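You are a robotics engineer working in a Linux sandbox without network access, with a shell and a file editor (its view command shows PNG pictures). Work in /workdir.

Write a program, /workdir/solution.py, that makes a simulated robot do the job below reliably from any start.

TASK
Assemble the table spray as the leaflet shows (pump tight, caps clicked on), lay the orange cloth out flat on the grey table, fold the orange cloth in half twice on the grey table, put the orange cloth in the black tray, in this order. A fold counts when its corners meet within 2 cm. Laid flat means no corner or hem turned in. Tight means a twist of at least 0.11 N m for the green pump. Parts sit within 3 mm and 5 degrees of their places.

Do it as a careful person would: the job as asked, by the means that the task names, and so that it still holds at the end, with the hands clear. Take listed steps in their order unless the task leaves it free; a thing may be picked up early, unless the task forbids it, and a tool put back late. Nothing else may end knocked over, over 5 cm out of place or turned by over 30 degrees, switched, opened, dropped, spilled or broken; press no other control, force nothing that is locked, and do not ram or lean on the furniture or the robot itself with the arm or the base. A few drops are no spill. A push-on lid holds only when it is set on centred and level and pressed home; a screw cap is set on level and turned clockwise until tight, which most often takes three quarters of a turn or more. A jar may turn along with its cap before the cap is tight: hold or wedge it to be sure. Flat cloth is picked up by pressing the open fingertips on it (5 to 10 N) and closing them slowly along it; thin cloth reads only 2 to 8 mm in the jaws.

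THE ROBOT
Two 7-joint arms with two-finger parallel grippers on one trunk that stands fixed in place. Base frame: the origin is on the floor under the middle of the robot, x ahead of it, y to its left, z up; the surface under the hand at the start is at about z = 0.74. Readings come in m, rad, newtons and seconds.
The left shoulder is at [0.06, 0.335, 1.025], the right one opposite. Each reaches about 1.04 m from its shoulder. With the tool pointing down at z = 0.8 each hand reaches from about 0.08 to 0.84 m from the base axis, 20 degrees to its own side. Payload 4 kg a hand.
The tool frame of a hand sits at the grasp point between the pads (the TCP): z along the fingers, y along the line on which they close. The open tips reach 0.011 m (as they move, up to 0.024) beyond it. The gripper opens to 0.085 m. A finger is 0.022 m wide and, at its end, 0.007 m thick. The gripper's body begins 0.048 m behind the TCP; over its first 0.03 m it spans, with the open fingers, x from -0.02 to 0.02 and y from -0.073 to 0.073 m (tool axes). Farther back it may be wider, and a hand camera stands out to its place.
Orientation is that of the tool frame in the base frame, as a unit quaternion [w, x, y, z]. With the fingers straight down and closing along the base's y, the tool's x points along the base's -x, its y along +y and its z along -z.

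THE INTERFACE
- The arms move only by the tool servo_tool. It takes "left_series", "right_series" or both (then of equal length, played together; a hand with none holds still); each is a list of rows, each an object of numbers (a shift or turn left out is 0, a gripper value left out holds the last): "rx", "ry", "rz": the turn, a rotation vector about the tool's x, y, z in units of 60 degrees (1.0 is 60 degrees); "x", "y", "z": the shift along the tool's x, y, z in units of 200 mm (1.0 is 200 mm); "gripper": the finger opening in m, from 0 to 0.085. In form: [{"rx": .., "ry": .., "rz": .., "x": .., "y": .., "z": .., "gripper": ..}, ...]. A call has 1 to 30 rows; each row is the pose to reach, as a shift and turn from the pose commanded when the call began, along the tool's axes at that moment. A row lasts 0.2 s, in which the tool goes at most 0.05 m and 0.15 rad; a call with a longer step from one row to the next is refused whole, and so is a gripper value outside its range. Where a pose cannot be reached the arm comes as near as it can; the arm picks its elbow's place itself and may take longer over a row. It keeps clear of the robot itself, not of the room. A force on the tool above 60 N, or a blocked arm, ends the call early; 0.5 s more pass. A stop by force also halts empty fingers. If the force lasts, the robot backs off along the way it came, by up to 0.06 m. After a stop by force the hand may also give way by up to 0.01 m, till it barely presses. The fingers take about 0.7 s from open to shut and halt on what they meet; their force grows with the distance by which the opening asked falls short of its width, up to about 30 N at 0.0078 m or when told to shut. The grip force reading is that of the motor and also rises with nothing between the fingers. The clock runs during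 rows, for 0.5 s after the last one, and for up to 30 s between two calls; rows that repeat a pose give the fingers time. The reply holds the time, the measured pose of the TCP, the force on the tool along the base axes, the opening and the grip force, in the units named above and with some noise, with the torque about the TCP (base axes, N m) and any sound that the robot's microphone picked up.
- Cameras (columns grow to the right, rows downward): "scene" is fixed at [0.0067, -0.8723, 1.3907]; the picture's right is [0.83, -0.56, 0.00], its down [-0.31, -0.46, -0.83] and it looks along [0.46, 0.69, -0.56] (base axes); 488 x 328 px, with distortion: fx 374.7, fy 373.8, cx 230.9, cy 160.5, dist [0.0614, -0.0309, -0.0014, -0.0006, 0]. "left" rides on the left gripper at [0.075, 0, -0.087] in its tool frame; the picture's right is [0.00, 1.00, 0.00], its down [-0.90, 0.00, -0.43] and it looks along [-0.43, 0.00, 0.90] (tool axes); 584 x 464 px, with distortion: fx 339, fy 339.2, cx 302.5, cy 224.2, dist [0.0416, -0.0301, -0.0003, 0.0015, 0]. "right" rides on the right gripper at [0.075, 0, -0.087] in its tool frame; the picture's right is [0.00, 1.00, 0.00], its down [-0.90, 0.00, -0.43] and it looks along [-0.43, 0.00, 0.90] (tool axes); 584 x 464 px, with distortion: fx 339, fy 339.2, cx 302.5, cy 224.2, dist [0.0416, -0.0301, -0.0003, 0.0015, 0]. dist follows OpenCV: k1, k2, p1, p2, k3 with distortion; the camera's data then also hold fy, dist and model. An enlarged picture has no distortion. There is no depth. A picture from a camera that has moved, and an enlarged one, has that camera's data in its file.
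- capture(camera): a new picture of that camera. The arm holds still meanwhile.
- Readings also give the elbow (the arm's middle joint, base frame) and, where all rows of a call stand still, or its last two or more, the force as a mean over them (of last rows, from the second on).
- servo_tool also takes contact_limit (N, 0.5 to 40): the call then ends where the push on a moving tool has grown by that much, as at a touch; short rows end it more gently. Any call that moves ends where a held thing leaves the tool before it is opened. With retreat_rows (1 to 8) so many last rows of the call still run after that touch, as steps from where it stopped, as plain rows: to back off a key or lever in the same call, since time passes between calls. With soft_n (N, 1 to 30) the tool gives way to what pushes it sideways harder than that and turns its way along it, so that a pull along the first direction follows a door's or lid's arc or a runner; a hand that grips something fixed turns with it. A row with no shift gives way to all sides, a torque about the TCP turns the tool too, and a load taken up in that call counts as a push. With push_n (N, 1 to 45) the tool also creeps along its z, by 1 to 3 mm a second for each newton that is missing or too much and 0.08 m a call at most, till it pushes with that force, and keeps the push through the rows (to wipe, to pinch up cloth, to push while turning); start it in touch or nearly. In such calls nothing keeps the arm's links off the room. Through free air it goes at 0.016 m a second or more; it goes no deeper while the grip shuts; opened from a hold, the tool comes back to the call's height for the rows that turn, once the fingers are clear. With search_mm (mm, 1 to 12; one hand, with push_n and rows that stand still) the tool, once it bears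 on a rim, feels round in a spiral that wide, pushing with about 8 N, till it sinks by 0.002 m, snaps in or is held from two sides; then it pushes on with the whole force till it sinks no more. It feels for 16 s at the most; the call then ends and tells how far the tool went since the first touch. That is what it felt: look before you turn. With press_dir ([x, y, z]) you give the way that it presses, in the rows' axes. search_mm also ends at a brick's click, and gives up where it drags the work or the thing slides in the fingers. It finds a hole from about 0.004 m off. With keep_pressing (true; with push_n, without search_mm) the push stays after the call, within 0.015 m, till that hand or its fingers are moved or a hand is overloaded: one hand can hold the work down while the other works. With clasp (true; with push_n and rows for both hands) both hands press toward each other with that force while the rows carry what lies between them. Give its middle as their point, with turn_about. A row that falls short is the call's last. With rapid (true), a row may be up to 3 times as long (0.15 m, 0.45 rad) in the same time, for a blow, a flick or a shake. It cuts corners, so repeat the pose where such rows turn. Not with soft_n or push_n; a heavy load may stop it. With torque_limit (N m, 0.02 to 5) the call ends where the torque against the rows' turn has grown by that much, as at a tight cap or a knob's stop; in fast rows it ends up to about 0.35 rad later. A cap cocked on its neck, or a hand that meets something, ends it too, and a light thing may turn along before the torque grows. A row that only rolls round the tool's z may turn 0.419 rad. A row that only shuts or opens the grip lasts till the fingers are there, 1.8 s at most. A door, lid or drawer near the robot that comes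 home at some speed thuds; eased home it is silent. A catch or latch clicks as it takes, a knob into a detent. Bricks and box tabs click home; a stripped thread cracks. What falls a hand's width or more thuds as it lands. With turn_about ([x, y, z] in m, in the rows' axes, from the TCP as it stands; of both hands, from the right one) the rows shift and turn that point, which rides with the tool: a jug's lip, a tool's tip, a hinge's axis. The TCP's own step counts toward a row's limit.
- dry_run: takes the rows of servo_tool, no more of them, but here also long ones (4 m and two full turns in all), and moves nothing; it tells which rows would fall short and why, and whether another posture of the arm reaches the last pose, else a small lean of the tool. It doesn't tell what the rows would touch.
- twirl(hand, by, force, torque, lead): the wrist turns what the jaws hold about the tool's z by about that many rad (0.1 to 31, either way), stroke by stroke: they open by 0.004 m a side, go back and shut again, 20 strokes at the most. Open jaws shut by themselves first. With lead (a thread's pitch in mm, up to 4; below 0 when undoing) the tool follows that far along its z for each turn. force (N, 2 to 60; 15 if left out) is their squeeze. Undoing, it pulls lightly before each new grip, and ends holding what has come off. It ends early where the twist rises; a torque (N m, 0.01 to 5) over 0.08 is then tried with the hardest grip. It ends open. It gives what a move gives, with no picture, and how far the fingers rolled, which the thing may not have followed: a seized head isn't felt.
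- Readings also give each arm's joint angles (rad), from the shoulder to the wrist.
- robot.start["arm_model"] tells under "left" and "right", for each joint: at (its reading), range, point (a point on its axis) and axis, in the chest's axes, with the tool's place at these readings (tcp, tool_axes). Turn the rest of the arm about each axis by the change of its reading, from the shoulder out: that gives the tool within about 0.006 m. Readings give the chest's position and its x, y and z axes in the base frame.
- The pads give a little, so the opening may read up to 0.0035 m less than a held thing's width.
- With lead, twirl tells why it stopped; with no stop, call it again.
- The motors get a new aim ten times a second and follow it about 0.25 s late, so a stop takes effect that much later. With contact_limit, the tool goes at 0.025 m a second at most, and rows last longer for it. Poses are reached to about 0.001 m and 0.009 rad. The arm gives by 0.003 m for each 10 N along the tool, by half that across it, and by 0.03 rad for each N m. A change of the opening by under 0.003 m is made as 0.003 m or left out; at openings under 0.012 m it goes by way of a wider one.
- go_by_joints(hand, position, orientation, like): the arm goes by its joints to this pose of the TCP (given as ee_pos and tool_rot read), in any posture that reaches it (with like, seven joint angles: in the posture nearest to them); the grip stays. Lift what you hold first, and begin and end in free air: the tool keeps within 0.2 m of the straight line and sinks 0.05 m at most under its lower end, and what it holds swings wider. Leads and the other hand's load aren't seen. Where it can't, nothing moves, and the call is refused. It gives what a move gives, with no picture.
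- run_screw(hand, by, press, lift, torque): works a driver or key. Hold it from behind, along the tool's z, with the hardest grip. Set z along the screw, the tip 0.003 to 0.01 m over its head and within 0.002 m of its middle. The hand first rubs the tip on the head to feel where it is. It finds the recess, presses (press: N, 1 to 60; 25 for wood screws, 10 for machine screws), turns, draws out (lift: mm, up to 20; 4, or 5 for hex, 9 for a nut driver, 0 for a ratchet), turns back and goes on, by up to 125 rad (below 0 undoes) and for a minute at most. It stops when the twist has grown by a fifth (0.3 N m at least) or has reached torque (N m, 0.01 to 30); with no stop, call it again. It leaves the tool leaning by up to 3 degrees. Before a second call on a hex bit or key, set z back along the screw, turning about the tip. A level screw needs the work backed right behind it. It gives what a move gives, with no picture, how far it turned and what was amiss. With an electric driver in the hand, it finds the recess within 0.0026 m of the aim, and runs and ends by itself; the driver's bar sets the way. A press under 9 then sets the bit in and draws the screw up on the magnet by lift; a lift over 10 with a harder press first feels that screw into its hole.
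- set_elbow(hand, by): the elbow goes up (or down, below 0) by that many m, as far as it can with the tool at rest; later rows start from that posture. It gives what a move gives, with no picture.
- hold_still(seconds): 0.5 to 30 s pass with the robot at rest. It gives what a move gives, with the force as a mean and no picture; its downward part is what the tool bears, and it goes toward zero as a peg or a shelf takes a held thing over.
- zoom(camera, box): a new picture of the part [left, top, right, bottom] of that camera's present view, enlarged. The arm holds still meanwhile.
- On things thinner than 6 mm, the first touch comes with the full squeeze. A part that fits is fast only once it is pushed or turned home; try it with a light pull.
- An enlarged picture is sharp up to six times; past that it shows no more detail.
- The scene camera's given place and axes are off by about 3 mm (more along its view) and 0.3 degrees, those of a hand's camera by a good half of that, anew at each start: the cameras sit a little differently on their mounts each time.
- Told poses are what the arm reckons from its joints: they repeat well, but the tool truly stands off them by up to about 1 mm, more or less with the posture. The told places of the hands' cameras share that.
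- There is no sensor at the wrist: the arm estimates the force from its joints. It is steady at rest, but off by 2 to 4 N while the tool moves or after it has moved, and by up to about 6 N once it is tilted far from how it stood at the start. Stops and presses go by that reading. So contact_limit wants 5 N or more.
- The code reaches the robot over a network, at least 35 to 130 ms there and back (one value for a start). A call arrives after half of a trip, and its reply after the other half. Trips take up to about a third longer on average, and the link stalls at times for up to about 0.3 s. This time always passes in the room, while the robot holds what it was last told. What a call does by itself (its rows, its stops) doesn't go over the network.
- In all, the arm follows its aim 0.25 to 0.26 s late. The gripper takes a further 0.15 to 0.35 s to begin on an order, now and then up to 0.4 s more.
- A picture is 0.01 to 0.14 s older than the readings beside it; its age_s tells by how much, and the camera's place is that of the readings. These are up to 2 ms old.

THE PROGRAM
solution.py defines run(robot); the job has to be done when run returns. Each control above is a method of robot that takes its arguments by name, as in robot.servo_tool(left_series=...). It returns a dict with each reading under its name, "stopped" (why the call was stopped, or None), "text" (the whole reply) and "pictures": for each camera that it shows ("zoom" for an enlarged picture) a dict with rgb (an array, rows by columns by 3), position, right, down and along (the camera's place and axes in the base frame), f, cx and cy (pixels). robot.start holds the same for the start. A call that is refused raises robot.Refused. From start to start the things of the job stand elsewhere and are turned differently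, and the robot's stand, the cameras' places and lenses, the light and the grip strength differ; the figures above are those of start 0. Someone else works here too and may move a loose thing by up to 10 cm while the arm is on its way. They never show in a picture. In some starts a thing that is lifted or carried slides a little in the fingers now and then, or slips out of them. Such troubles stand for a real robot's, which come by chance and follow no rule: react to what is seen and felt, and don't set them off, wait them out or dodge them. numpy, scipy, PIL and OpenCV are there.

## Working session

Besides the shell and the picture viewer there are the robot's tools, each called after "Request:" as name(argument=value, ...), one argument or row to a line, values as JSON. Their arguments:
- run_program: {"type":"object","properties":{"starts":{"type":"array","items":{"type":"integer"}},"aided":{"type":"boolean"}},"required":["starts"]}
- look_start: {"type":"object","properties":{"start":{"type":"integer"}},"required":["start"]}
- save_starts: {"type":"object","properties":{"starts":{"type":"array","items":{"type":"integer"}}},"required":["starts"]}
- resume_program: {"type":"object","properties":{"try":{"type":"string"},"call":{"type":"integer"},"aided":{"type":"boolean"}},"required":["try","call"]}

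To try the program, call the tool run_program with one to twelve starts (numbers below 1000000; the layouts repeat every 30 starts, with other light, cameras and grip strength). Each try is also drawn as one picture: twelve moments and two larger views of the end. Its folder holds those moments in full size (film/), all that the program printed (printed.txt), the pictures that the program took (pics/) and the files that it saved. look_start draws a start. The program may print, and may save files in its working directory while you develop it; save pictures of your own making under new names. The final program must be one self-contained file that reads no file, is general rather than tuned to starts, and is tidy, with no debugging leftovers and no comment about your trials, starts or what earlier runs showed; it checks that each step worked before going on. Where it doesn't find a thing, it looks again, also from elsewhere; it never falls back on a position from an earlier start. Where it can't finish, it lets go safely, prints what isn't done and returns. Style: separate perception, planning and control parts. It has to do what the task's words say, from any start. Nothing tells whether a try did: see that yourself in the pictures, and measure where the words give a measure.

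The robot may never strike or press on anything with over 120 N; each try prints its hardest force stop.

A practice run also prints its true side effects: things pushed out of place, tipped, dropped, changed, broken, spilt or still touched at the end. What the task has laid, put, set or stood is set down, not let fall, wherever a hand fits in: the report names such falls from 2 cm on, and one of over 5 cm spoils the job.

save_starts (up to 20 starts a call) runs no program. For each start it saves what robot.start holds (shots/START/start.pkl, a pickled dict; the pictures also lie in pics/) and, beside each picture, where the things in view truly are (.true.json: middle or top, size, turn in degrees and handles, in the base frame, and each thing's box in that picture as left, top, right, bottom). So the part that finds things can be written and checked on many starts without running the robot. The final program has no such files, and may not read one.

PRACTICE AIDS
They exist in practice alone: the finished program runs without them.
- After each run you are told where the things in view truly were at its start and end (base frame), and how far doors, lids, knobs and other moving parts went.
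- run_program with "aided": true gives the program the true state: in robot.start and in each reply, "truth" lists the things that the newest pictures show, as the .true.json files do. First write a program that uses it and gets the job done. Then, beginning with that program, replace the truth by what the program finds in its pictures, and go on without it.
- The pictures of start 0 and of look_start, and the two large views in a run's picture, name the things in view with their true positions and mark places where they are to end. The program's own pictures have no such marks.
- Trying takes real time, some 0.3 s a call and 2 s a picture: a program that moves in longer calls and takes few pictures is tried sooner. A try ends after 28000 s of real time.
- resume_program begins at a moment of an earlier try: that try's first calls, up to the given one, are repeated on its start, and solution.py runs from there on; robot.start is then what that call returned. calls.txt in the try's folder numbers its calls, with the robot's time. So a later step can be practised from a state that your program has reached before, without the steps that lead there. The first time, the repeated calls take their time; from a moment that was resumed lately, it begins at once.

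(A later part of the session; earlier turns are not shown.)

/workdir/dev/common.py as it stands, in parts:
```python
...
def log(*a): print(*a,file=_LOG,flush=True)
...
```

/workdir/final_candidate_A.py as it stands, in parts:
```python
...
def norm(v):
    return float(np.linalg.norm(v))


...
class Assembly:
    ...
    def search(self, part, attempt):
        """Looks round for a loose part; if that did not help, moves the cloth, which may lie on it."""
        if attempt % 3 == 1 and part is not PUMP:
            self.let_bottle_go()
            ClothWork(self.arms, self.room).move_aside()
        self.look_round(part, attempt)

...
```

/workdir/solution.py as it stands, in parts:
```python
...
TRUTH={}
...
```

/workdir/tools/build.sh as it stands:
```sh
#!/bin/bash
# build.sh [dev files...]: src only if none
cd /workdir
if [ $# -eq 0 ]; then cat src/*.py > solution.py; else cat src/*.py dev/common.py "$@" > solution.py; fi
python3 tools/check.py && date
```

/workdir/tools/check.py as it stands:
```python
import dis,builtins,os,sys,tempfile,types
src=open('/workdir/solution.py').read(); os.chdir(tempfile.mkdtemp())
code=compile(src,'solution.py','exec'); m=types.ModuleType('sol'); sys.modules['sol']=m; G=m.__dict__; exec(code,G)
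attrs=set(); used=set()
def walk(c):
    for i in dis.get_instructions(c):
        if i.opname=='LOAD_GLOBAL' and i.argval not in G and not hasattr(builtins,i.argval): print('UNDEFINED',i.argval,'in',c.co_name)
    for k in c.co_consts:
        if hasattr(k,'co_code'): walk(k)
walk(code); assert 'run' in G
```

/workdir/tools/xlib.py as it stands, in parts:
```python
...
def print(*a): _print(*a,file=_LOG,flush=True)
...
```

```bash
cd /workdir && cat src/32_plan_cloth.py | sed -n 195,330p; sed -n 100,248p src/22_cloth.py
```

```text
    corners = chance.permutation(cloth.true_corners()) if chance.random() < 0.8 else []
    rim = [cloth.point(int(index)) for index in (*corners, *chance.permutation(len(cloth.outline))[:20])]
    return [xy + unit(cloth.centre - xy) * 0.042 for xy in rim]


def plan_draw_out(cloth, spots, mat, solids, hanging):
    """The route of one hand that takes the top layer at the first spot that it reaches, and draws it along the mat:
    down the middle if it can, else nearer to its own side."""
    def choices(side, xy, aside):
        y = mat.y + math.copysign(aside, SHOULDER[side][1])
        return {side: [[fingertips(xy, 0.0, yaw, opening=HEM_PINCH), fingertips(xy, hanging - 0.02, yaw),
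                        *lay_stroke(mat, y, yaw, np.zeros(2), hanging)] for yaw in np.arange(0.0, 360.0, 45.0)]}

    for xy in (xy for xy in spots if cloth.depth(xy) > 0.015):
        for aside in (0.0, 0.09):
            margin, routes = best(best_together(choices(side, xy, aside), HEM_PINCH, solids) for side in SIDES)
            if margin > 0:
                return routes
    raise Trouble("the cloth is out of reach")


@dataclass(frozen=True)
class Scoop:
    """How the cloth is taken by an edge: the inner pad presses it down and stays, the outer one comes to it."""
    opening: float
    outside: float                                # how far beyond the edge the outer pad comes down
    lean: float                                   # of the fingers, so that both pads bear
    flap: float = 0.0                             # how far the edge comes to lie beyond the pads, once turned over
    press: float = 8.0
    arc: float = 0.36

    @property
    def bite(self):
        return self.opening - self.outside - 0.004

    def start(self, edge, outward, yaw):
        middle = edge - outward * (self.opening / 2 - self.outside)
        return fingertips(middle, 0.0, yaw, -outward * self.lean, self.opening)


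END_SCOOP = Scoop(opening=0.044, outside=0.004, lean=6.5, flap=0.036)
SPINE_SCOOP = Scoop(opening=0.04, outside=0.006, lean=6.0)


def rectangle(middle, depth, width):
    return middle + np.array([(1, 1), (-1, 1), (-1, -1), (1, -1)]) * (depth / 2, width / 2)


def plan_first_fold(corners, mat, tray, solids):
    """(margin, routes): both hands pinch up a ridge across the middle, lift the cloth by it and lay it down where
    there is room for all that follows."""
    ends = [side_toward(corners, way)[0] for way in (LEFTWARD, -LEFTWARD)]
    across = unit(ends[0] - ends[1])

    def route(sign, spot, twist):
        offset = sign * (norm(ends[0] - ends[1]) / 2 - 0.016)
        first, yaw = np.mean(ends, axis=0) + across * offset - AHEAD * 0.0035, bearing(across) + twist
        return [fingertips(first, 0.0, yaw, opening=RIDGE_PINCH), fingertips(first, 0.03, yaw),
                fingertips(first, RIDGE_HANG + 0.04, yaw),
                *stroke(spot + (0.055, offset), RIDGE_STROKE, RIDGE_HANG, nearest_turn(90.0 + twist, yaw))]

    def rate(shift):
        spot, half = mat.centre + AHEAD * shift, CLOTH_SIDE / 2
        margin, routes = best_together({side: [route(sign, spot, twist) for twist in (0.0, 180.0)]
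                                        for side, sign in zip(SIDES, (1, -1))}, RIDGE_PINCH, solids)
        second = plan_second_fold(rectangle(spot, half, CLOTH_SIDE), solids, END_SCOOP)[0]
        stowing = plan_stow(rectangle(spot + LEFTWARD * half / 2, half, half), -LEFTWARD, tray, solids, SPINE_SCOOP)[0]
        worth = min(margin, second, stowing, 0.004) + 0.05 * min(margin, second, stowing, 0.02) - 0.01 * abs(shift)
        return worth, (margin, routes)

    return best(map(rate, (0.0, 0.04, -0.04)))[1]


def plan_second_fold(corners, solids, scoop):
    """(margin, (outward, routes)): one hand takes the middle of the strip's right end, which faces outward, and
    turns it over in an arch onto the left end."""
    (edge, outward, _), (goal, onward, _) = side_toward(corners, -LEFTWARD), side_toward(corners, LEFTWARD)
    first, last = edge - outward * scoop.bite, goal - onward * scoop.flap
    turn = nearest_turn(bearing(-onward) - bearing(outward), 0.0)

    def route(yaw, lean):
        poses = [scoop.start(edge, outward, yaw)]
        for phase in np.linspace(0.0, math.pi, 11)[1:]:
            share = (1 - math.cos(phase)) / 4 + phase / (2 * math.pi)
            height = scoop.arc * norm(last - first) * math.sin(phase) + 0.014 * share
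            poses.append(fingertips(first + (last - first) * share, height, yaw + turn * share,
                                    -outward * (scoop.lean + (lean - scoop.lean) * share)))
        return poses

    routes = [route(bearing(outward) + twist, lean) for twist in (90.0, -90.0) for lean in (0.0, 6.0, 12.0)]
    margin, chosen = best(best_together({side: routes}, scoop.opening, solids, 0.02) for side in SIDES[::-1])
    return margin, (outward, chosen)


def plan_tug(stack, floor, solids, aside):
    """(margin, (side, route)): one hand pinches up the top layer near its corner, and shifts it over the others.
    The pad that opens toward the corner does the last of the way."""
    along = stack.ways[0]
    spot = stack.top_corner + ((0.035, 0.03) + aside) @ stack.ways
    goal = spot + stack.slip + 0.004 * along

    def route(yaw):
        return [fingertips(spot, floor + 0.003, yaw, opening=TOP_PINCH), fingertips(spot, floor + 0.018, yaw),
                fingertips(goal, floor + 0.018, yaw), fingertips(goal, floor + 0.014, yaw)]

    for turns in ((90.0, -90.0), (0.0, 180.0)):
        routes = [route(bearing(along) + turn) for turn in turns]
        margin, chosen = best(best_together({side: routes}, TOP_PINCH, solids, 0.01) for side in SIDES[::-1])
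        if margin > -0.002:
            break
    return margin, chosen.popitem()


def plan_stow(corners, spine_way, tray, solids, scoop):
    """(margin, (way, route)) for the right hand, which takes the folded cloth by its spine and draws it over the tray's
    rim, the rest trailing behind, until it lies in the middle."""
    spine, outward, depth = side_toward(corners, spine_way)

    def rate(way, twist):
        held, end = spine - outward * scoop.bite, tray.xy + way * (depth / 2 - scoop.bite + 0.004)
        yaw = bearing(outward) + twist
        route = [scoop.start(spine, outward, yaw), fingertips(held, 0.03, yaw),
                 fingertips(held + outward * 0.01, 0.07, yaw)]
        route += [fingertips(end - way * back, height, nearest_turn(bearing(way) + twist, yaw))
                  for back, height in ((0.16, 0.07), (0.1, 0.07), (0.05, 0.07), (0.012, 0.02), (0.0, 0.012))]
        opened = route[-1].shifted(np.r_[way * scoop.opening / 2, -0.008])
        margin = min(route_fitness("right", route, 0.0, solids),
                     fitness("right", [route[0], opened], scoop.opening, solids))
        worth = min(margin, 0.004) + 0.002 * way @ unit(tray.xy - spine) - 1e-5 * abs(wrist_roll("right", route[0]))
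        return worth, (margin, (way, route))

    ways = sorted((heading(tray.angle + turn) for turn in (0, 90, 180, 270)), key=lambda way: -way @ outward)
    return best(rate(way, twist) for way in ways[:2] for twist in (90.0, -90.0))[1]
    smooth: bool

    @property
    def ways(self):
        return self.sides / np.linalg.norm(self.sides, axis=1, keepdims=True)

    @property
    def top_corner(self):
        return self.corner + self.short @ self.ways

    @property
    def hidden(self):
        """How far short a covered layer may end: that also leaves the stack longer than half the cloth."""
        return np.maximum(self.covered, 2 * np.linalg.norm(self.sides, axis=1) - 0.298)

    @property
    def spread(self):
        """About how far apart the corners lie."""
        return norm(np.maximum(self.short, self.hidden))

    @property
    def slip(self):
        """The shift that would bring the top corner amid the others."""
        return (np.clip(self.hidden / 2, 0.002, 0.008) - self.short) @ self.ways


def top_inset(cloth, corner, ways):
    """How far along two ways from a corner of the outline the top layer begins: the innermost hem encloses it."""
    offsets = grid((0.0, 0.0), (0.075, 0.075), 0.001)
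    patches = ndimage.label(KDTree((cloth.bands - corner) @ np.linalg.inv(ways)).query(offsets)[0] > HEM_WIDTH)[0]
    if not patches[-1, -1]:
        return offsets[-1, -1]
    top = offsets[patches == patches[-1, -1]]
    return top[top.sum(axis=1) < top.sum(axis=1).min() + 0.004].min(axis=0) - 2 * HEM_WIDTH


def top_shortfall(strip):
    """How far the top layer of a once folded cloth ends short all along the near side; zero if it is no such strip."""
    corners = strip.quadrangle()[0]
    edge, outward, depth = side_toward(corners, -AHEAD)
    near = sorted(corners, key=lambda corner: (edge - corner) @ outward)[:2]
    if not (0.135 < depth < 0.16 and norm(near[0] - near[1]) > 0.28):
        return 0.0
    short = min(top_inset(strip, corner, np.array([-outward, unit(edge - corner)]))[0] for corner in near)
    return float(short) if 0.0 < short < 0.02 else 0.0


def as_stack(cloth, spine_way, covered):
    """None if the cloth does not lie twice folded."""
    corners, gaps = cloth.quadrangle()
    lengths = side_lengths(corners)
    if not (cloth.whole and 0.25 < cloth.hem.mean() < 0.8 and 0.13 < lengths.min() and lengths.max() < 0.17):
        return None
    free = int(np.argmax(np.linalg.norm(corners - cloth.outline[~cloth.hem].mean(axis=0), axis=1)))
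    if gaps[free] > 0.015:
        return None
    sides = np.array(sorted(corners[[free - 1, free - 3]] - corners[free], key=lambda side: -side @ spine_way))
    ways = np.array([unit(side) for side in sides])
    amid = np.count_nonzero(((cloth.seams - corners[free]) @ ways.T).min(axis=1) > 0.05)
    return Stack(corners[free], sides, top_inset(cloth, corners[free], ways), covered, amid < 15)


def covered_ends(strip, stack):
    """How far short of the stack's corner its covered layers end, going by the strip that it was folded from."""
    corners, (along, across) = strip.quadrangle()[0], stack.ways
    stayed, turned = (corners[np.argmin(np.linalg.norm(corners - stack.corner - along * reach, axis=1))]
                      for reach in (0.0, CLOTH_SIDE))
    lower = stack.ways @ (stayed - stack.corner) + np.maximum(top_inset(strip, stayed, stack.ways), 0.0)
    return np.maximum(lower, (0.0, top_inset(strip, turned, np.array([-along, across]))[1]))


def lies_in(cloth, tray):
    return bool(cloth.whole and tray.distance(on_table(cloth.outline, -0.02)).max() < -0.004)


def side_toward(corners, way):
    """The middle of the quadrangle's side that faces that way, its outward normal, and the depth behind it."""
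    ends = np.roll(corners, -1, axis=0)
    normals = np.array([-left_of(unit(edge)) for edge in ends - corners])
    side = int(np.argmax(normals @ way))
    middles = (corners + ends) / 2
    return middles[side], normals[side], float((middles[side] - middles[side - 2]) @ normals[side])


def line_through(points):
    middle = points.mean(axis=0)
    return middle, np.linalg.svd(points - middle, full_matrices=False)[2][0]


def side_lengths(corners):
    return np.linalg.norm(corners - np.roll(corners, -1, axis=0), axis=1)


def resampled(loop):
    """A closed line as points STEP apart, anticlockwise."""
    if cv2.contourArea(loop.astype(np.float32), oriented=True) < 0:
        loop = loop[::-1]
    loop = ndimage.gaussian_filter1d(np.asarray(loop, float), 1.2, axis=0, mode="wrap")
    loop = np.vstack([loop, loop[:1]])
    run = np.r_[0, np.cumsum(np.linalg.norm(np.diff(loop, axis=0), axis=1))]
    marks = np.arange(0, run[-1] - STEP / 2, STEP)
    return np.c_[np.interp(marks, run, loop[:, 0]), np.interp(marks, run, loop[:, 1])]


def find_squint(sightings):
    """How far off its told axis a camera looks, from (view, cloth) pairs taken in one place half a turn apart:
    the error turns with the camera. Zero if they do not show the same."""
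    seen = np.array([cloth.centroid for _, cloth in sightings])
    if len(seen) < 2 or norm(seen[0] - seen[1]) > 0.014 or norm(sightings[0][0].origin - sightings[1][0].origin) > 0.01:
        return np.zeros(2)
    return np.mean([(view.project(on_table(xy)) - view.project(on_table(seen.mean(axis=0))))[0] / view.matrix[0, 0]
                    for (view, _), xy in zip(sightings, seen)], axis=0)


def find_cloth(view, height=0.004):
    """The largest orange patch, or None. The hem is yellower than the rest."""
    patches, _ = cv2.findContours(view.orange().astype(np.uint8), cv2.RETR_EXTERNAL, cv2.CHAIN_APPROX_NONE)
    if not patches:
        return None
    patch = max(patches, key=cv2.contourArea)
    outline = view.on_level(patch[:, 0], height)
    if len(patch) < 40 or not 0.003 < cv2.contourArea(outline.astype(np.float32)) < 0.3:
        return None
    outline = resampled(outline)
    inside = cv2.drawContours(np.zeros(view.clear.shape, np.uint8), [patch], -1, 1, -1)
    hidden = cv2.dilate(np.pad(~view.clear, 1, constant_values=True).astype(np.uint8), np.ones((5, 5)))[1:-1, 1:-1]

    pixel = (view.origin[2] - TABLE_Z) / view.matrix[0, 0]
    smooth = cv2.GaussianBlur(view.rgb, (0, 0), 0.0008 / pixel)
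    tint = smooth[..., 1] / np.maximum(smooth[..., 0], 0.02)
    tint /= np.median(tint[inside > 0])
    along = np.roll(outline, -3, 0) - np.roll(outline, 3, 0)
    inward = np.c_[-along[:, 1], along[:, 0]] / np.maximum(np.linalg.norm(along, axis=1, keepdims=True), 1e-9)
    band = np.mean([view.sample(tint, on_table(outline + inward * depth, height)) for depth in (0.003, 0.0045)], axis=0)
    hem = ndimage.uniform_filter1d(np.nan_to_num(band), 3, mode="wrap") > 1.11
    depth = cv2.distanceTransform(inside, cv2.DIST_L2, 3) * pixel

    light = np.log(cv2.GaussianBlur(view.rgb[..., 0], (0, 0), 0.002 / pixel) + 0.01)
    off_hem = cv2.distanceTransform((tint <= 1.14).astype(np.uint8), cv2.DIST_L2, 3) * pixel
    steep = (np.hypot(*np.gradient(light)) / pixel > 9.0) & (off_hem > 0.006)

    def places_of(mask, least_depth):
        rows, columns = np.nonzero(mask & (depth > least_depth))
        places = view.on_level(np.c_[columns, rows], height) if len(rows) else np.zeros((0, 2))
        return np.unique(np.round(places / STEP), axis=0) * STEP

    return Cloth(outline, hem, places_of(tint > 1.14, 0.002), places_of(tint > 1.14, 0.013), places_of(steep, 0.013),
                 not (hidden & inside).any())
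```

```bash
cd /workdir && grep -n "ONE_LAYER\b.*=\|TOP_PINCH.*=" src/*.py; for r in 080 081; do echo == $r; grep -E "RESULT|STACK" runs/${r}_start205/log.txt | cut -c1-200; done; grep -h -A3 "PLAN tug" runs/07[0-5]_*/log.txt | grep -c . ; python - <<'EOF'
import glob,re
for f in sorted(glob.glob('/workdir/runs/07[0-5]_*/log.txt')):
    L=[l for l in open(f) if l.startswith(('STACK','PLAN tug','PINCH'))]
    for i,l in enumerate(L):
        if l.startswith('PLAN tug'):
            b=L[i-1].strip(); p=L[i+1].strip(); a=L[i+2].strip() if i+2<len(L) else ''
            g=lambda s:re.search(r'est (\d+) true (\d+)',s).groups() if 'est' in s else s[:20]
            print(f.split('/')[3],b.split()[1],g(b),p,g(a))
EOF
```

```text
src/32_plan_cloth.py:6:HEM_PINCH, RIDGE_PINCH, TOP_PINCH = 0.04, 0.055, 0.03     # the openings from which the pads close
src/32_plan_cloth.py:7:ANY_CLOTH, ONE_LAYER, ALL_LAYERS = (0.0007, 0.03), (0.0007, 0.0055), (0.0032, 0.03)     # what the shut jaws then read
== 080
STACK st short [16, 3] hid [9, 18]  est 24 true 19 3d 20 [[1,8],[4,10],[6,5],[18,0]] z [9,10,14,16]
RESULT contact 5.5 f -0.9 6.3
RESULT  up 0.004 1.5 f 0.1 jaws 0.0065
STACK st short [20, 2] hid [11, 18]  est 27 true 23 3d 24 [[1,10],[5,11],[8,6],[22,1]] z [9,10,14,16]
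RESULT contact 5.5 f -1.1 5.8
RESULT  up 0.004 1.2 f 1.5 jaws 0.0065
STACK st short [13, 3] hid [5, 18]  est 23 true 16 3d 19 [[0,9],[4,11],[1,7],[14,0]] z [9,10,14,18]
RESULT contact 4.9 f -0.6 6.0
RESULT  up 0.004 1.3 f 1.2 jaws 0.0101
STACK st short [17, 1] hid [0, 18]  est 24 true 21 3d 22 [[0,10],[9,11],[5,7],[19,0]] z [9,9,14,16]
== 081
STACK st short [16, 2] hid [9, 18]  est 24 true 19 3d 20 [[1,8],[3,11],[6,5],[17,1]] z [9,10,14,16]
RESULT contact 5.6 f -0.7 5.6
RESULT  up 0.0055 4.9 f -1.3 jaws 0.0043
STACK st short [12, 3] hid [0, 13]  est 18 true 15 3d 16 [[0,6],[4,10],[14,4],[12,2]] z [9,11,13,17]
RESULT contact 7.1 f 0.0 5.6
RESULT  up 0.0055 4.9 f -0.3 jaws 0.0022
STACK None 20
0
```

```bash
cd /workdir && tools/build.sh && cmp solution.py final_candidate_A.py && mv final_candidate_A.py tools/final_A.txt && cp -r src src_083 && grep -c "TRUTH\|open(" solution.py; ls runs | grep -E "start(25[0-9]|27[0-9])$"
```

```text
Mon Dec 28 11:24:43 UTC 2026
0
```

Request:
run_program(
  starts=[250,251,252,253,254,270,274,275,276,277,278,279],
  aided=false,
)

```text
start 250: the program ran to its end; ended at 744 s after 310 calls; force stops 0; side effects: none; picture: runs/083_start250/film.png
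truly, at the start (base frame, m): white mister bottle middle [0.308, 0.217, 0.803], turned 14.0 degrees; yellow neck ring middle [0.463, 0.138, 0.744], turned -99.0 degrees; green pump middle [0.494, 0.286, 0.809], turned -88.0 degrees; spray button middle [0.478, 0.051, 0.748], turned 63.0 degrees; blue cover middle [0.569, 0.031, 0.756], turned 135.0 degrees; orange cloth middle [0.453, -0.092, 0.76], its own corners [[0.551, -0.053, 0.746], [0.497, -0.144, 0.741], [0.512, -0.142, 0.741], [0.324, -0.016, 0.753]], 27% lying open; grey table top [0.58, -0.06, 0.74], turned -90.0 degrees; cloth tray top [0.548, -0.379, 0.744], turned -125.0 degrees; black tray middle [0.548, -0.379, 0.755], turned -125.0 degrees; pump stand middle [0.494, 0.286, 0.786], turned -88.0 degrees
truly, at the end (base frame, m): white mister bottle middle [0.297, 0.332, 0.803], turned 16.0 degrees; yellow neck ring middle [0.297, 0.332, 0.847], turned -113.0 degrees; green pump middle [0.297, 0.332, 0.829], turned -116.0 degrees; blue cover middle [0.297, 0.332, 0.888], turned 136.0 degrees; orange cloth middle [0.538, -0.373, 0.751], its own corners [[0.437, -0.392, 0.757], [0.449, -0.394, 0.757], [0.441, -0.39, 0.745], [0.436, -0.393, 0.746]], 26% lying open; grey table top [0.58, -0.06, 0.74], turned -90.0 degrees; cloth tray top [0.548, -0.379, 0.744], turned -125.0 degrees; black tray middle [0.548, -0.379, 0.755], turned -125.0 degrees; pump stand middle [0.494, 0.286, 0.786], turned -88.0 degrees
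The spray is assembled, and the cloth lies in the tray, folded twice.

start 251: the program ran to its end; ended at 812 s after 350 calls; force stops 0; side effects: none; picture: runs/083_start251/film.png
truly, at the start (base frame, m): white mister bottle middle [0.303, 0.207, 0.803], turned -87.0 degrees; yellow neck ring middle [0.419, 0.309, 0.744], turned -49.0 degrees; green pump middle [0.552, 0.384, 0.809], turned -113.0 degrees; spray button middle [0.348, 0.444, 0.748], turned -79.0 degrees; blue cover middle [0.568, 0.217, 0.756], turned -85.0 degrees; orange cloth middle [0.485, 0.09, 0.758], its own corners [[0.57, 0.137, 0.753], [0.539, 0.05, 0.741], [0.567, 0.036, 0.747], [0.334, 0.104, 0.757]], 31% lying open; grey table top [0.58, 0.09, 0.74], turned -90.0 degrees; cloth tray top [0.388, -0.236, 0.744], turned -78.0 degrees; pump stand middle [0.552, 0.384, 0.786], turned -113.0 degrees; black tray middle [0.388, -0.236, 0.755], turned -78.0 degrees
truly, at the end (base frame, m): white mister bottle middle [0.301, 0.456, 0.803], turned -90.0 degrees; yellow neck ring middle [0.301, 0.455, 0.847], turned -62.0 degrees; green pump middle [0.301, 0.456, 0.829], turned -110.0 degrees; blue cover middle [0.301, 0.456, 0.888], turned -71.0 degrees; orange cloth middle [0.387, -0.221, 0.751], its own corners [[0.311, -0.159, 0.748], [0.307, -0.158, 0.746], [0.305, -0.159, 0.758], [0.315, -0.151, 0.751]], 26% lying open; grey table top [0.58, 0.09, 0.74], turned -90.0 degrees; cloth tray top [0.388, -0.236, 0.744], turned -78.0 degrees; pump stand middle [0.552, 0.384, 0.786], turned -113.0 degrees; black tray middle [0.388, -0.236, 0.755], turned -78.0 degrees
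The spray is assembled, and the cloth lies in the tray, folded twice.

start 252: the program ran to its end; ended at 1159 s after 441 calls; force stops 0; side effects: none; picture: runs/083_start252/film.png
truly, at the start (base frame, m): white mister bottle middle [0.477, 0.346, 0.803], turned 151.0 degrees; yellow neck ring middle [0.474, 0.426, 0.744], turned -2.0 degrees; green pump middle [0.713, 0.402, 0.809], turned -74.0 degrees; spray button middle [0.553, 0.462, 0.748], turned -132.0 degrees; blue cover middle [0.556, 0.256, 0.756], turned -129.0 degrees; orange cloth middle [0.525, 0.131, 0.755], its own corners [[0.615, 0.16, 0.756], [0.598, 0.072, 0.743], [0.581, 0.101, 0.753], [0.37, 0.145, 0.764]], 36% lying open; grey table top [0.68, 0.09, 0.74], turned -90.0 degrees; cloth tray top [0.542, -0.263, 0.744], turned -85.0 degrees; pump stand middle [0.713, 0.402, 0.786], turned -74.0 degrees; black tray middle [0.542, -0.263, 0.755], turned -85.0 degrees
truly, at the end (base frame, m): white mister bottle middle [0.478, 0.525, 0.803], turned 154.0 degrees; yellow neck ring middle [0.478, 0.525, 0.847], turned -45.0 degrees; green pump middle [0.478, 0.525, 0.829], turned -104.0 degrees; blue cover middle [0.478, 0.525, 0.888], turned -114.0 degrees; orange cloth middle [0.543, -0.271, 0.751], its own corners [[0.467, -0.201, 0.757], [0.473, -0.202, 0.758], [0.463, -0.214, 0.746], [0.47, -0.212, 0.748]], 26% lying open; grey table top [0.68, 0.09, 0.74], turned -90.0 degrees; cloth tray top [0.542, -0.264, 0.744], turned -85.0 degrees; pump stand middle [0.713, 0.402, 0.786], turned -74.0 degrees; black tray middle [0.542, -0.264, 0.755], turned -85.0 degrees
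The spray is assembled, and the cloth lies in the tray, folded twice.

start 253: the program ran to its end; ended at 727 s after 303 calls; force stops 0; side effects: none; picture: runs/083_start253/film.png
truly, at the start (base frame, m): white mister bottle middle [0.424, 0.259, 0.803], turned -6.0 degrees; yellow neck ring middle [0.473, 0.333, 0.744], turned 42.0 degrees; green pump middle [0.35, 0.341, 0.809], turned -121.0 degrees; spray button middle [0.631, 0.387, 0.748], turned 74.0 degrees; blue cover middle [0.535, 0.168, 0.756], turned -140.0 degrees; orange cloth middle [0.406, 0.005, 0.755], its own corners [[0.512, 0.031, 0.752], [0.445, -0.045, 0.741], [0.461, -0.091, 0.747], [0.26, 0.072, 0.745]], 39% lying open; grey table top [0.53, 0.04, 0.74], turned -90.0 degrees; cloth tray top [0.334, -0.278, 0.744], turned -98.0 degrees; pump stand middle [0.35, 0.341, 0.786], turned -121.0 degrees; leaflet middle [0.708, 0.115, 0.873], turned -86.0 degrees; black tray middle [0.334, -0.278, 0.755], turned -98.0 degrees
truly, at the end (base frame, m): white mister bottle middle [0.448, 0.409, 0.803], turned -6.0 degrees; green pump middle [0.448, 0.409, 0.829], turned -134.0 degrees; blue cover middle [0.448, 0.409, 0.888], turned -141.0 degrees; orange cloth middle [0.332, -0.267, 0.751], its own corners [[0.284, -0.182, 0.749], [0.277, -0.183, 0.747], [0.273, -0.186, 0.758], [0.282, -0.18, 0.751]], 26% lying open; grey table top [0.53, 0.04, 0.74], turned -90.0 degrees; cloth tray top [0.334, -0.278, 0.744], turned -98.0 degrees; pump stand middle [0.35, 0.341, 0.786], turned -121.0 degrees; black tray middle [0.334, -0.278, 0.755], turned -98.0 degrees
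The spray is assembled, and the cloth lies in the tray, folded twice.

start 254: the program ran to its end; ended at 627 s after 284 calls; force stops 0; side effects: none; picture: runs/083_start254/film.png
truly, at the start (base frame, m): white mister bottle middle [0.559, 0.239, 0.803], turned -135.0 degrees; yellow neck ring middle [0.537, 0.167, 0.744], turned 40.0 degrees; green pump middle [0.678, 0.253, 0.809], turned -119.0 degrees; spray button middle [0.395, 0.238, 0.748], turned -135.0 degrees; blue cover middle [0.535, 0.415, 0.756], turned 168.0 degrees; orange cloth middle [0.557, -0.037, 0.76], its own corners [[0.64, 0.013, 0.75], [0.617, -0.085, 0.741], [0.633, -0.063, 0.742], [0.411, -0.007, 0.754]], 24% lying open; grey table top [0.63, -0.01, 0.74], turned -90.0 degrees; cloth tray top [0.467, -0.305, 0.744], turned -92.0 degrees; leaflet middle [0.773, -0.043, 0.873], turned -72.0 degrees; black tray middle [0.467, -0.305, 0.755], turned -92.0 degrees; pump stand middle [0.678, 0.253, 0.786], turned -119.0 degrees
truly, at the end (base frame, m): white mister bottle middle [0.545, 0.528, 0.803], turned -134.0 degrees; green pump middle [0.545, 0.528, 0.829], turned -133.0 degrees; blue cover middle [0.545, 0.528, 0.888], turned 138.0 degrees; orange cloth middle [0.473, -0.296, 0.75], its own corners [[0.412, -0.218, 0.745], [0.407, -0.224, 0.764], [0.409, -0.22, 0.751], [0.408, -0.22, 0.746]], 25% lying open; grey table top [0.63, -0.01, 0.74], turned -90.0 degrees; cloth tray top [0.467, -0.305, 0.744], turned -92.0 degrees; black tray middle [0.467, -0.305, 0.755], turned -92.0 degrees
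The spray is assembled, and the cloth lies in the tray, folded twice.

start 270: the program ran to its end; ended at 1733 s after 647 calls; force stops 0; side effects: none; picture: runs/083_start270/film.png
truly, at the start (base frame, m): white mister bottle middle [0.606, 0.162, 0.803], turned 129.0 degrees; yellow neck ring middle [0.31, 0.251, 0.744], turned -175.0 degrees; green pump middle [0.382, 0.122, 0.809], turned -86.0 degrees; spray button middle [0.574, 0.002, 0.748], turned -99.0 degrees; blue cover middle [0.37, 0.218, 0.756], turned -163.0 degrees; orange cloth middle [0.363, -0.079, 0.756], its own corners [[0.446, -0.025, 0.745], [0.416, -0.119, 0.743], [0.431, -0.186, 0.744], [0.214, -0.052, 0.76]], 33% lying open; grey table top [0.53, -0.11, 0.74], turned -90.0 degrees; cloth tray top [0.375, -0.45, 0.744], turned -102.0 degrees; pump stand middle [0.382, 0.122, 0.786], turned -86.0 degrees; black tray middle [0.375, -0.45, 0.755], turned -102.0 degrees
truly, at the end (base frame, m): white mister bottle middle [0.605, 0.162, 0.803], turned 129.0 degrees; yellow neck ring middle [0.604, 0.162, 0.847], turned 154.0 degrees; green pump middle [0.605, 0.162, 0.829], turned -85.0 degrees; blue cover middle [0.605, 0.162, 0.888], turned -148.0 degrees; orange cloth middle [0.377, -0.449, 0.75], its own corners [[0.321, -0.366, 0.75], [0.318, -0.367, 0.747], [0.32, -0.369, 0.745], [0.319, -0.375, 0.759]], 25% lying open; grey table top [0.53, -0.11, 0.74], turned -90.0 degrees; cloth tray top [0.375, -0.45, 0.744], turned -102.0 degrees; black tray middle [0.375, -0.45, 0.755], turned -102.0 degrees; teal cup lid middle [0.48, 0.855, 0.765], turned -90.0 degrees
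The left arm keeps its posture: it found no way there; nothing moved
The spray is assembled, and the cloth lies in the tray, folded twice.

start 274: the program ran to its end; ended at 813 s after 341 calls; force stops 0; side effects: none; picture: runs/083_start274/film.png
truly, at the start (base frame, m): white mister bottle middle [0.509, 0.048, 0.803], turned 71.0 degrees; yellow neck ring middle [0.338, 0.059, 0.744], turned 95.0 degrees; green pump middle [0.689, 0.087, 0.809], turned -125.0 degrees; spray button middle [0.453, 0.113, 0.748], turned -53.0 degrees; blue cover middle [0.415, 0.203, 0.756], turned -94.0 degrees; orange cloth middle [0.531, -0.119, 0.757], its own corners [[0.604, -0.045, 0.753], [0.592, -0.146, 0.741], [0.639, -0.2, 0.742], [0.374, -0.166, 0.741]], 34% lying open; grey table top [0.63, -0.11, 0.74], turned -90.0 degrees; cloth tray top [0.487, -0.404, 0.744], turned -106.0 degrees; black tray middle [0.487, -0.404, 0.755], turned -106.0 degrees; pump stand middle [0.689, 0.087, 0.786], turned -125.0 degrees
truly, at the end (base frame, m): white mister bottle middle [0.498, 0.4, 0.803], turned 70.0 degrees; orange cloth middle [0.489, -0.394, 0.751], its own corners [[0.442, -0.307, 0.748], [0.446, -0.307, 0.746], [0.433, -0.318, 0.755], [0.433, -0.316, 0.75]], 26% lying open; grey table top [0.63, -0.11, 0.74], turned -90.0 degrees; cloth tray top [0.487, -0.404, 0.744], turned -106.0 degrees; black tray middle [0.487, -0.404, 0.755], turned -106.0 degrees
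The spray is assembled, and the cloth lies in the tray, folded twice.

start 275: the program ran to its end; ended at 1095 s after 418 calls; force stops 0; side effects: none; picture: runs/083_start275/film.png
truly, at the start (base frame, m): white mister bottle middle [0.331, 0.276, 0.803], turned -165.0 degrees; yellow neck ring middle [0.538, 0.285, 0.744], turned 64.0 degrees; green pump middle [0.487, 0.423, 0.809], turned -70.0 degrees; spray button middle [0.424, 0.252, 0.748], turned -69.0 degrees; blue cover middle [0.471, 0.302, 0.756], turned -109.0 degrees; orange cloth middle [0.363, 0.054, 0.757], its own corners [[0.456, 0.095, 0.748], [0.426, 0.005, 0.743], [0.413, -0.06, 0.743], [0.217, 0.091, 0.753]], 29% lying open; grey table top [0.53, 0.09, 0.74], turned -90.0 degrees; cloth tray top [0.442, -0.28, 0.744], turned -110.0 degrees; pump stand middle [0.487, 0.423, 0.786], turned -70.0 degrees; black tray middle [0.442, -0.28, 0.755], turned -110.0 degrees; leaflet middle [0.711, 0.129, 0.873], turned -96.0 degrees
truly, at the end (base frame, m): white mister bottle middle [0.318, 0.402, 0.803], turned -165.0 degrees; yellow neck ring middle [0.317, 0.402, 0.847], turned 64.0 degrees; green pump middle [0.318, 0.402, 0.829], turned -84.0 degrees; blue cover middle [0.318, 0.402, 0.888], turned -153.0 degrees; orange cloth middle [0.44, -0.274, 0.75], its own corners [[0.405, -0.181, 0.745], [0.402, -0.19, 0.756], [0.406, -0.178, 0.75], [0.399, -0.184, 0.747]], 26% lying open; grey table top [0.53, 0.09, 0.74], turned -90.0 degrees; cloth tray top [0.442, -0.28, 0.744], turned -110.0 degrees; pump stand middle [0.487, 0.423, 0.786], turned -70.0 degrees; black tray middle [0.442, -0.28, 0.755], turned -110.0 degrees
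The spray is assembled, and the cloth lies in the tray, folded twice.

start 276: the program ran to its end; ended at 926 s after 352 calls; force stops 0; side effects: none; picture: runs/083_start276/film.png
truly, at the start (base frame, m): white mister bottle middle [0.586, 0.31, 0.803], turned -48.0 degrees; yellow neck ring middle [0.293, 0.21, 0.744], turned 6.0 degrees; green pump middle [0.377, 0.262, 0.809], turned -62.0 degrees; spray button middle [0.503, 0.217, 0.748], turned -129.0 degrees; blue cover middle [0.362, 0.364, 0.756], turned 56.0 degrees; orange cloth middle [0.41, 0.094, 0.759], its own corners [[0.485, 0.142, 0.746], [0.447, 0.043, 0.741], [0.499, 0.047, 0.741], [0.333, 0.065, 0.785]], 24% lying open; grey table top [0.53, 0.04, 0.74], turned -90.0 degrees; cloth tray top [0.376, -0.266, 0.744], turned -106.0 degrees; pump stand middle [0.377, 0.262, 0.786], turned -62.0 degrees; black tray middle [0.376, -0.266, 0.755], turned -106.0 degrees; leaflet middle [0.747, 0.134, 0.873], turned -94.0 degrees
truly, at the end (base frame, m): white mister bottle middle [0.573, 0.386, 0.803], turned -47.0 degrees; yellow neck ring middle [0.573, 0.386, 0.847], turned 82.0 degrees; green pump middle [0.573, 0.386, 0.829], turned -76.0 degrees; blue cover middle [0.573, 0.386, 0.888], turned -5.0 degrees; orange cloth middle [0.373, -0.269, 0.751], its own corners [[0.329, -0.182, 0.745], [0.322, -0.184, 0.756], [0.33, -0.175, 0.745], [0.324, -0.185, 0.747]], 26% lying open; grey table top [0.53, 0.04, 0.74], turned -90.0 degrees; cloth tray top [0.376, -0.266, 0.744], turned -106.0 degrees; pump stand middle [0.377, 0.262, 0.786], turned -62.0 degrees; black tray middle [0.376, -0.266, 0.755], turned -106.0 degrees
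The spray is assembled, and the cloth lies in the tray, folded twice.

start 277: the program ran to its end; ended at 750 s after 314 calls; force stops 0; side effects: none; picture: runs/083_start277/film.png
truly, at the start (base frame, m): white mister bottle middle [0.444, 0.197, 0.803], turned 16.0 degrees; yellow neck ring middle [0.485, 0.47, 0.744], turned 68.0 degrees; green pump middle [0.585, 0.415, 0.809], turned -91.0 degrees; spray button middle [0.543, 0.313, 0.748], turned 119.0 degrees; blue cover middle [0.345, 0.45, 0.756], turned -150.0 degrees; orange cloth middle [0.458, 0.057, 0.755], its own corners [[0.57, 0.086, 0.75], [0.507, -0.013, 0.741], [0.461, 0.007, 0.784], [0.329, 0.145, 0.752]], 38% lying open; grey table top [0.58, 0.09, 0.74], turned -90.0 degrees; cloth tray top [0.413, -0.227, 0.744], turned -103.0 degrees; pump stand middle [0.585, 0.415, 0.786], turned -91.0 degrees; black tray middle [0.413, -0.227, 0.755], turned -103.0 degrees
truly, at the end (base frame, m): white mister bottle middle [0.443, 0.437, 0.803], turned 16.0 degrees; orange cloth middle [0.404, -0.223, 0.751], its own corners [[0.346, -0.143, 0.756], [0.347, -0.151, 0.765], [0.343, -0.138, 0.751], [0.353, -0.142, 0.749]], 26% lying open; grey table top [0.58, 0.09, 0.74], turned -90.0 degrees; cloth tray top [0.413, -0.227, 0.744], turned -103.0 degrees; pump stand middle [0.585, 0.415, 0.786], turned -91.0 degrees; black tray middle [0.413, -0.227, 0.755], turned -103.0 degrees
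The spray is assembled, and the cloth lies in the tray, folded twice.

start 278: the program ran to its end; ended at 666 s after 279 calls; force stops 0; side effects: none; picture: runs/083_start278/film.png
truly, at the start (base frame, m): white mister bottle middle [0.552, 0.056, 0.803], turned -22.0 degrees; yellow neck ring middle [0.624, 0.118, 0.744], turned -15.0 degrees; green pump middle [0.659, 0.189, 0.809], turned -98.0 degrees; spray button middle [0.486, 0.246, 0.748], turned -52.0 degrees; blue cover middle [0.487, 0.067, 0.756], turned -76.0 degrees; orange cloth middle [0.57, -0.155, 0.755], its own corners [[0.662, -0.119, 0.745], [0.618, -0.2, 0.741], [0.62, -0.255, 0.744], [0.417, -0.115, 0.746]], 37% lying open; grey table top [0.68, -0.11, 0.74], turned -90.0 degrees; cloth tray top [0.613, -0.478, 0.744], turned -104.0 degrees; pump stand middle [0.659, 0.189, 0.786], turned -98.0 degrees
truly, at the end (base frame, m): white mister bottle middle [0.539, 0.23, 0.803], turned -23.0 degrees; yellow neck ring middle [0.539, 0.229, 0.847], turned -77.0 degrees; green pump middle [0.539, 0.23, 0.829], turned -112.0 degrees; blue cover middle [0.539, 0.23, 0.888], turned -46.0 degrees; orange cloth middle [0.616, -0.466, 0.75], its own corners [[0.567, -0.382, 0.759], [0.57, -0.378, 0.756], [0.571, -0.375, 0.752], [0.571, -0.376, 0.745]], 26% lying open; grey table top [0.68, -0.11, 0.74], turned -90.0 degrees; cloth tray top [0.613, -0.478, 0.744], turned -104.0 degrees; black tray middle [0.613, -0.478, 0.755], turned -104.0 degrees
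The spray is assembled, and the cloth lies in the tray, folded twice.

start 279: the program ran to its end; ended at 656 s after 276 calls; force stops 0; side effects: none; picture: runs/083_start279/film.png
truly, at the start (base frame, m): white mister bottle middle [0.428, 0.433, 0.803], turned -87.0 degrees; yellow neck ring middle [0.509, 0.262, 0.744], turned -78.0 degrees; green pump middle [0.345, 0.331, 0.809], turned -62.0 degrees; spray button middle [0.393, 0.5, 0.748], turned -83.0 degrees; blue cover middle [0.293, 0.241, 0.756], turned 45.0 degrees; orange cloth middle [0.374, 0.047, 0.755], its own corners [[0.462, 0.117, 0.746], [0.421, 0.019, 0.741], [0.447, -0.006, 0.775], [0.223, 0.048, 0.747]], 36% lying open; grey table top [0.53, 0.09, 0.74], turned -90.0 degrees; cloth tray top [0.44, -0.273, 0.744], turned -126.0 degrees; pump stand middle [0.345, 0.331, 0.786], turned -62.0 degrees; leaflet middle [0.661, 0.279, 0.873], turned -93.0 degrees; black tray middle [0.44, -0.273, 0.755], turned -126.0 degrees
truly, at the end (base frame, m): white mister bottle middle [0.477, 0.431, 0.803], turned -93.0 degrees; yellow neck ring middle [0.477, 0.431, 0.847], turned -68.0 degrees; green pump middle [0.477, 0.431, 0.829], turned -20.0 degrees; blue cover middle [0.477, 0.431, 0.888], turned 135.0 degrees; orange cloth middle [0.439, -0.269, 0.75], its own corners [[0.342, -0.288, 0.745], [0.345, -0.286, 0.757], [0.336, -0.284, 0.751], [0.342, -0.282, 0.749]], 26% lying open; grey table top [0.53, 0.09, 0.74], turned -90.0 degrees; cloth tray top [0.44, -0.273, 0.744], turned -126.0 degrees; pump stand middle [0.345, 0.331, 0.786], turned -62.0 degrees; black tray middle [0.44, -0.273, 0.755], turned -126.0 degrees; leaflet middle [0.661, 0.279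, 0.873], turned -93.0 degrees
The spray is assembled, and the cloth lies in the tray, folded twice.
```

```bash
cd /workdir && cat > /tmp/m.py <<'EOF'
import numpy as np
C={250:[[0.437,-0.392,0.757],[0.449,-0.394,0.757],[0.441,-0.39,0.745],[0.436,-0.393,0.746]],
251:[[0.311,-0.159,0.748],[0.307,-0.158,0.746],[0.305,-0.159,0.758],[0.315,-0.151,0.751]],
252:[[0.467,-0.201,0.757],[0.473,-0.202,0.758],[0.463,-0.214,0.746],[0.47,-0.212,0.748]],
253:[[0.284,-0.182,0.749],[0.277,-0.183,0.747],[0.273,-0.186,0.758],[0.282,-0.18,0.751]],
254:[[0.412,-0.218,0.745],[0.407,-0.224,0.764],[0.409,-0.22,0.751],[0.408,-0.22,0.746]],
270:[[0.321,-0.366,0.75],[0.318,-0.367,0.747],[0.32,-0.369,0.745],[0.319,-0.375,0.759]],
274:[[0.442,-0.307,0.748],[0.446,-0.307,0.746],[0.433,-0.318,0.755],[0.433,-0.316,0.75]],
275:[[0.405,-0.181,0.745],[0.402,-0.19,0.756],[0.406,-0.178,0.75],[0.399,-0.184,0.747]],
276:[[0.329,-0.182,0.745],[0.322,-0.184,0.756],[0.33,-0.175,0.745],[0.324,-0.185,0.747]],
277:[[0.346,-0.143,0.756],[0.347,-0.151,0.765],[0.343,-0.138,0.751],[0.353,-0.142,0.749]],
278:[[0.567,-0.382,0.759],[0.57,-0.378,0.756],[0.571,-0.375,0.752],[0.571,-0.376,0.745]],
279:[[0.342,-0.288,0.745],[0.345,-0.286,0.757],[0.336,-0.284,0.751],[0.342,-0.282,0.749]]}
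for k,c in C.items():
    c=np.array(c); d=c[:,None]-c[None]
    print(k,'level %.1f'%(np.linalg.norm(d[...,:2],axis=2).max()*1000),'3d %.1f'%(np.linalg.norm(d,axis=2).max()*1000))
EOF
python /tmp/m.py; python tools/t81.py '083_*'; cat runs/083_start274/printed.txt; ls runs/083_start274 runs/083_start274/film
```

```text
250 level 13.0 3d 17.1
251 level 12.8 3d 14.6
252 level 15.6 3d 19.7
253 level 11.7 3d 14.8
254 level 7.8 3d 20.5
270 level 9.2 3d 15.3
274 level 17.0 3d 19.3
275 level 12.6 3d 14.5
276 level 12.0 3d 16.3
277 level 13.6 3d 19.5
278 level 8.1 3d 15.7
279 level 9.2 3d 12.5
083_start250 26 26 26 26 26 26 28 27 27 77 92 282:FLAT 297:HALF(141 144 s0 r69) 311:Q(8) 330:Q(13) 353:Q(13)

083_start251 31 31 31 31 31 31 84 248:FLAT 263:HALF(147 147 s47 r0) 278:Q(12) 304:Q(10) 326:Q(17) 346:Q(21) 361:Q(22) 377:Q(21) 393:Q(10)

083_start252 35 35 35 36 36 35 78 267:FLAT 282:HALF(145 148 s0 r0) 293:Q(23) 38 74 98 96 376:FLAT 390:HALF(138 143 s0 r0) 401:Q(39) 35 61 447:FLAT 460:HALF(143 145 s0 r0) 472:Q(8) 491:Q(11)

083_start253 38 38 39 39 39 38 88 98 249:FLAT 263:HALF(141 148 s0 r8) 278:Q(9) 297:Q(16) 325:Q(16) 344:Q(15)

083_start254 23 23 23 23 23 23 81 230:FLAT 245:HALF(141 147 s0 r1) 257:Q(12) 277:Q(14) 297:Q(20) 322:Q(12)

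083_start270 33 33 33 33 33 33 95 252:FLAT 268:HALF(138 144 s0 r0) 280:Q(39) 26 26 36 47 47 73 60 76 34 74 471:FLAT 485:HALF(145 149 s0 r1) 497:Q(24) 57 74 98 562:FLAT 576:half!(137 138 s0 r938) 587:half!(132 139 s0 r964) 37 617:half!(128 142 s0 r1079) 620:half!(128 142 s0 r949) 94 659:FLAT 674:HALF(145 147 s0 r38) 685:Q(9) 702:Q(9)

083_start274 33 33 33 33 33 33 41 40 51 76 311:HALF(147 148 s0 r0) 327:Q(10) 346:Q(13) 368:Q(17) 383:Q(17)

083_start275 27 27 27 28 28 27 35 40 260:FLAT 274:HALF(139 142 s0 r56) 289:Q(15) 26 37 51 78 77 369:FLAT 383:HALF(147 149 s0 r14) 398:Q(15) 423:Q(13) 442:Q(16) 466:Q(14)

083_start276 23 23 23 23 23 23 36 37 87 278:FLAT 293:HALF(147 147 s0 r56) 308:Q(22) 335:Q(16) 353:Q(9) 372:Q(12) 395:Q(12)

083_start277 36 37 36 36 36 36 57 76 92 279:FLAT 294:HALF(141 149 s98 r25) 309:Q(10) 337:Q(4) 356:Q(6)

083_start278 36 36 36 36 36 70 246:FLAT 262:HALF(147 149 s0 r0) 274:Q(8) 292:Q(12) 316:Q(7)

083_start279 35 35 35 35 35 35 69 90 267:FLAT 282:HALF(147 150 s0 r53) 297:Q(7) 317:Q(8)

The spray is assembled, and the cloth lies in the tray, folded twice.
runs/083_start274:
calls.txt
film
film.png
pics
printed.txt
solution.py

runs/083_start274/film:
00_0s.png
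01_39s.png
02_65s.png
03_92s.png
04_119s.png
05_204s.png
06_258s.png
07_323s.png
08_422s.png
09_526s.png
10_662s.png
11_813s.png
```

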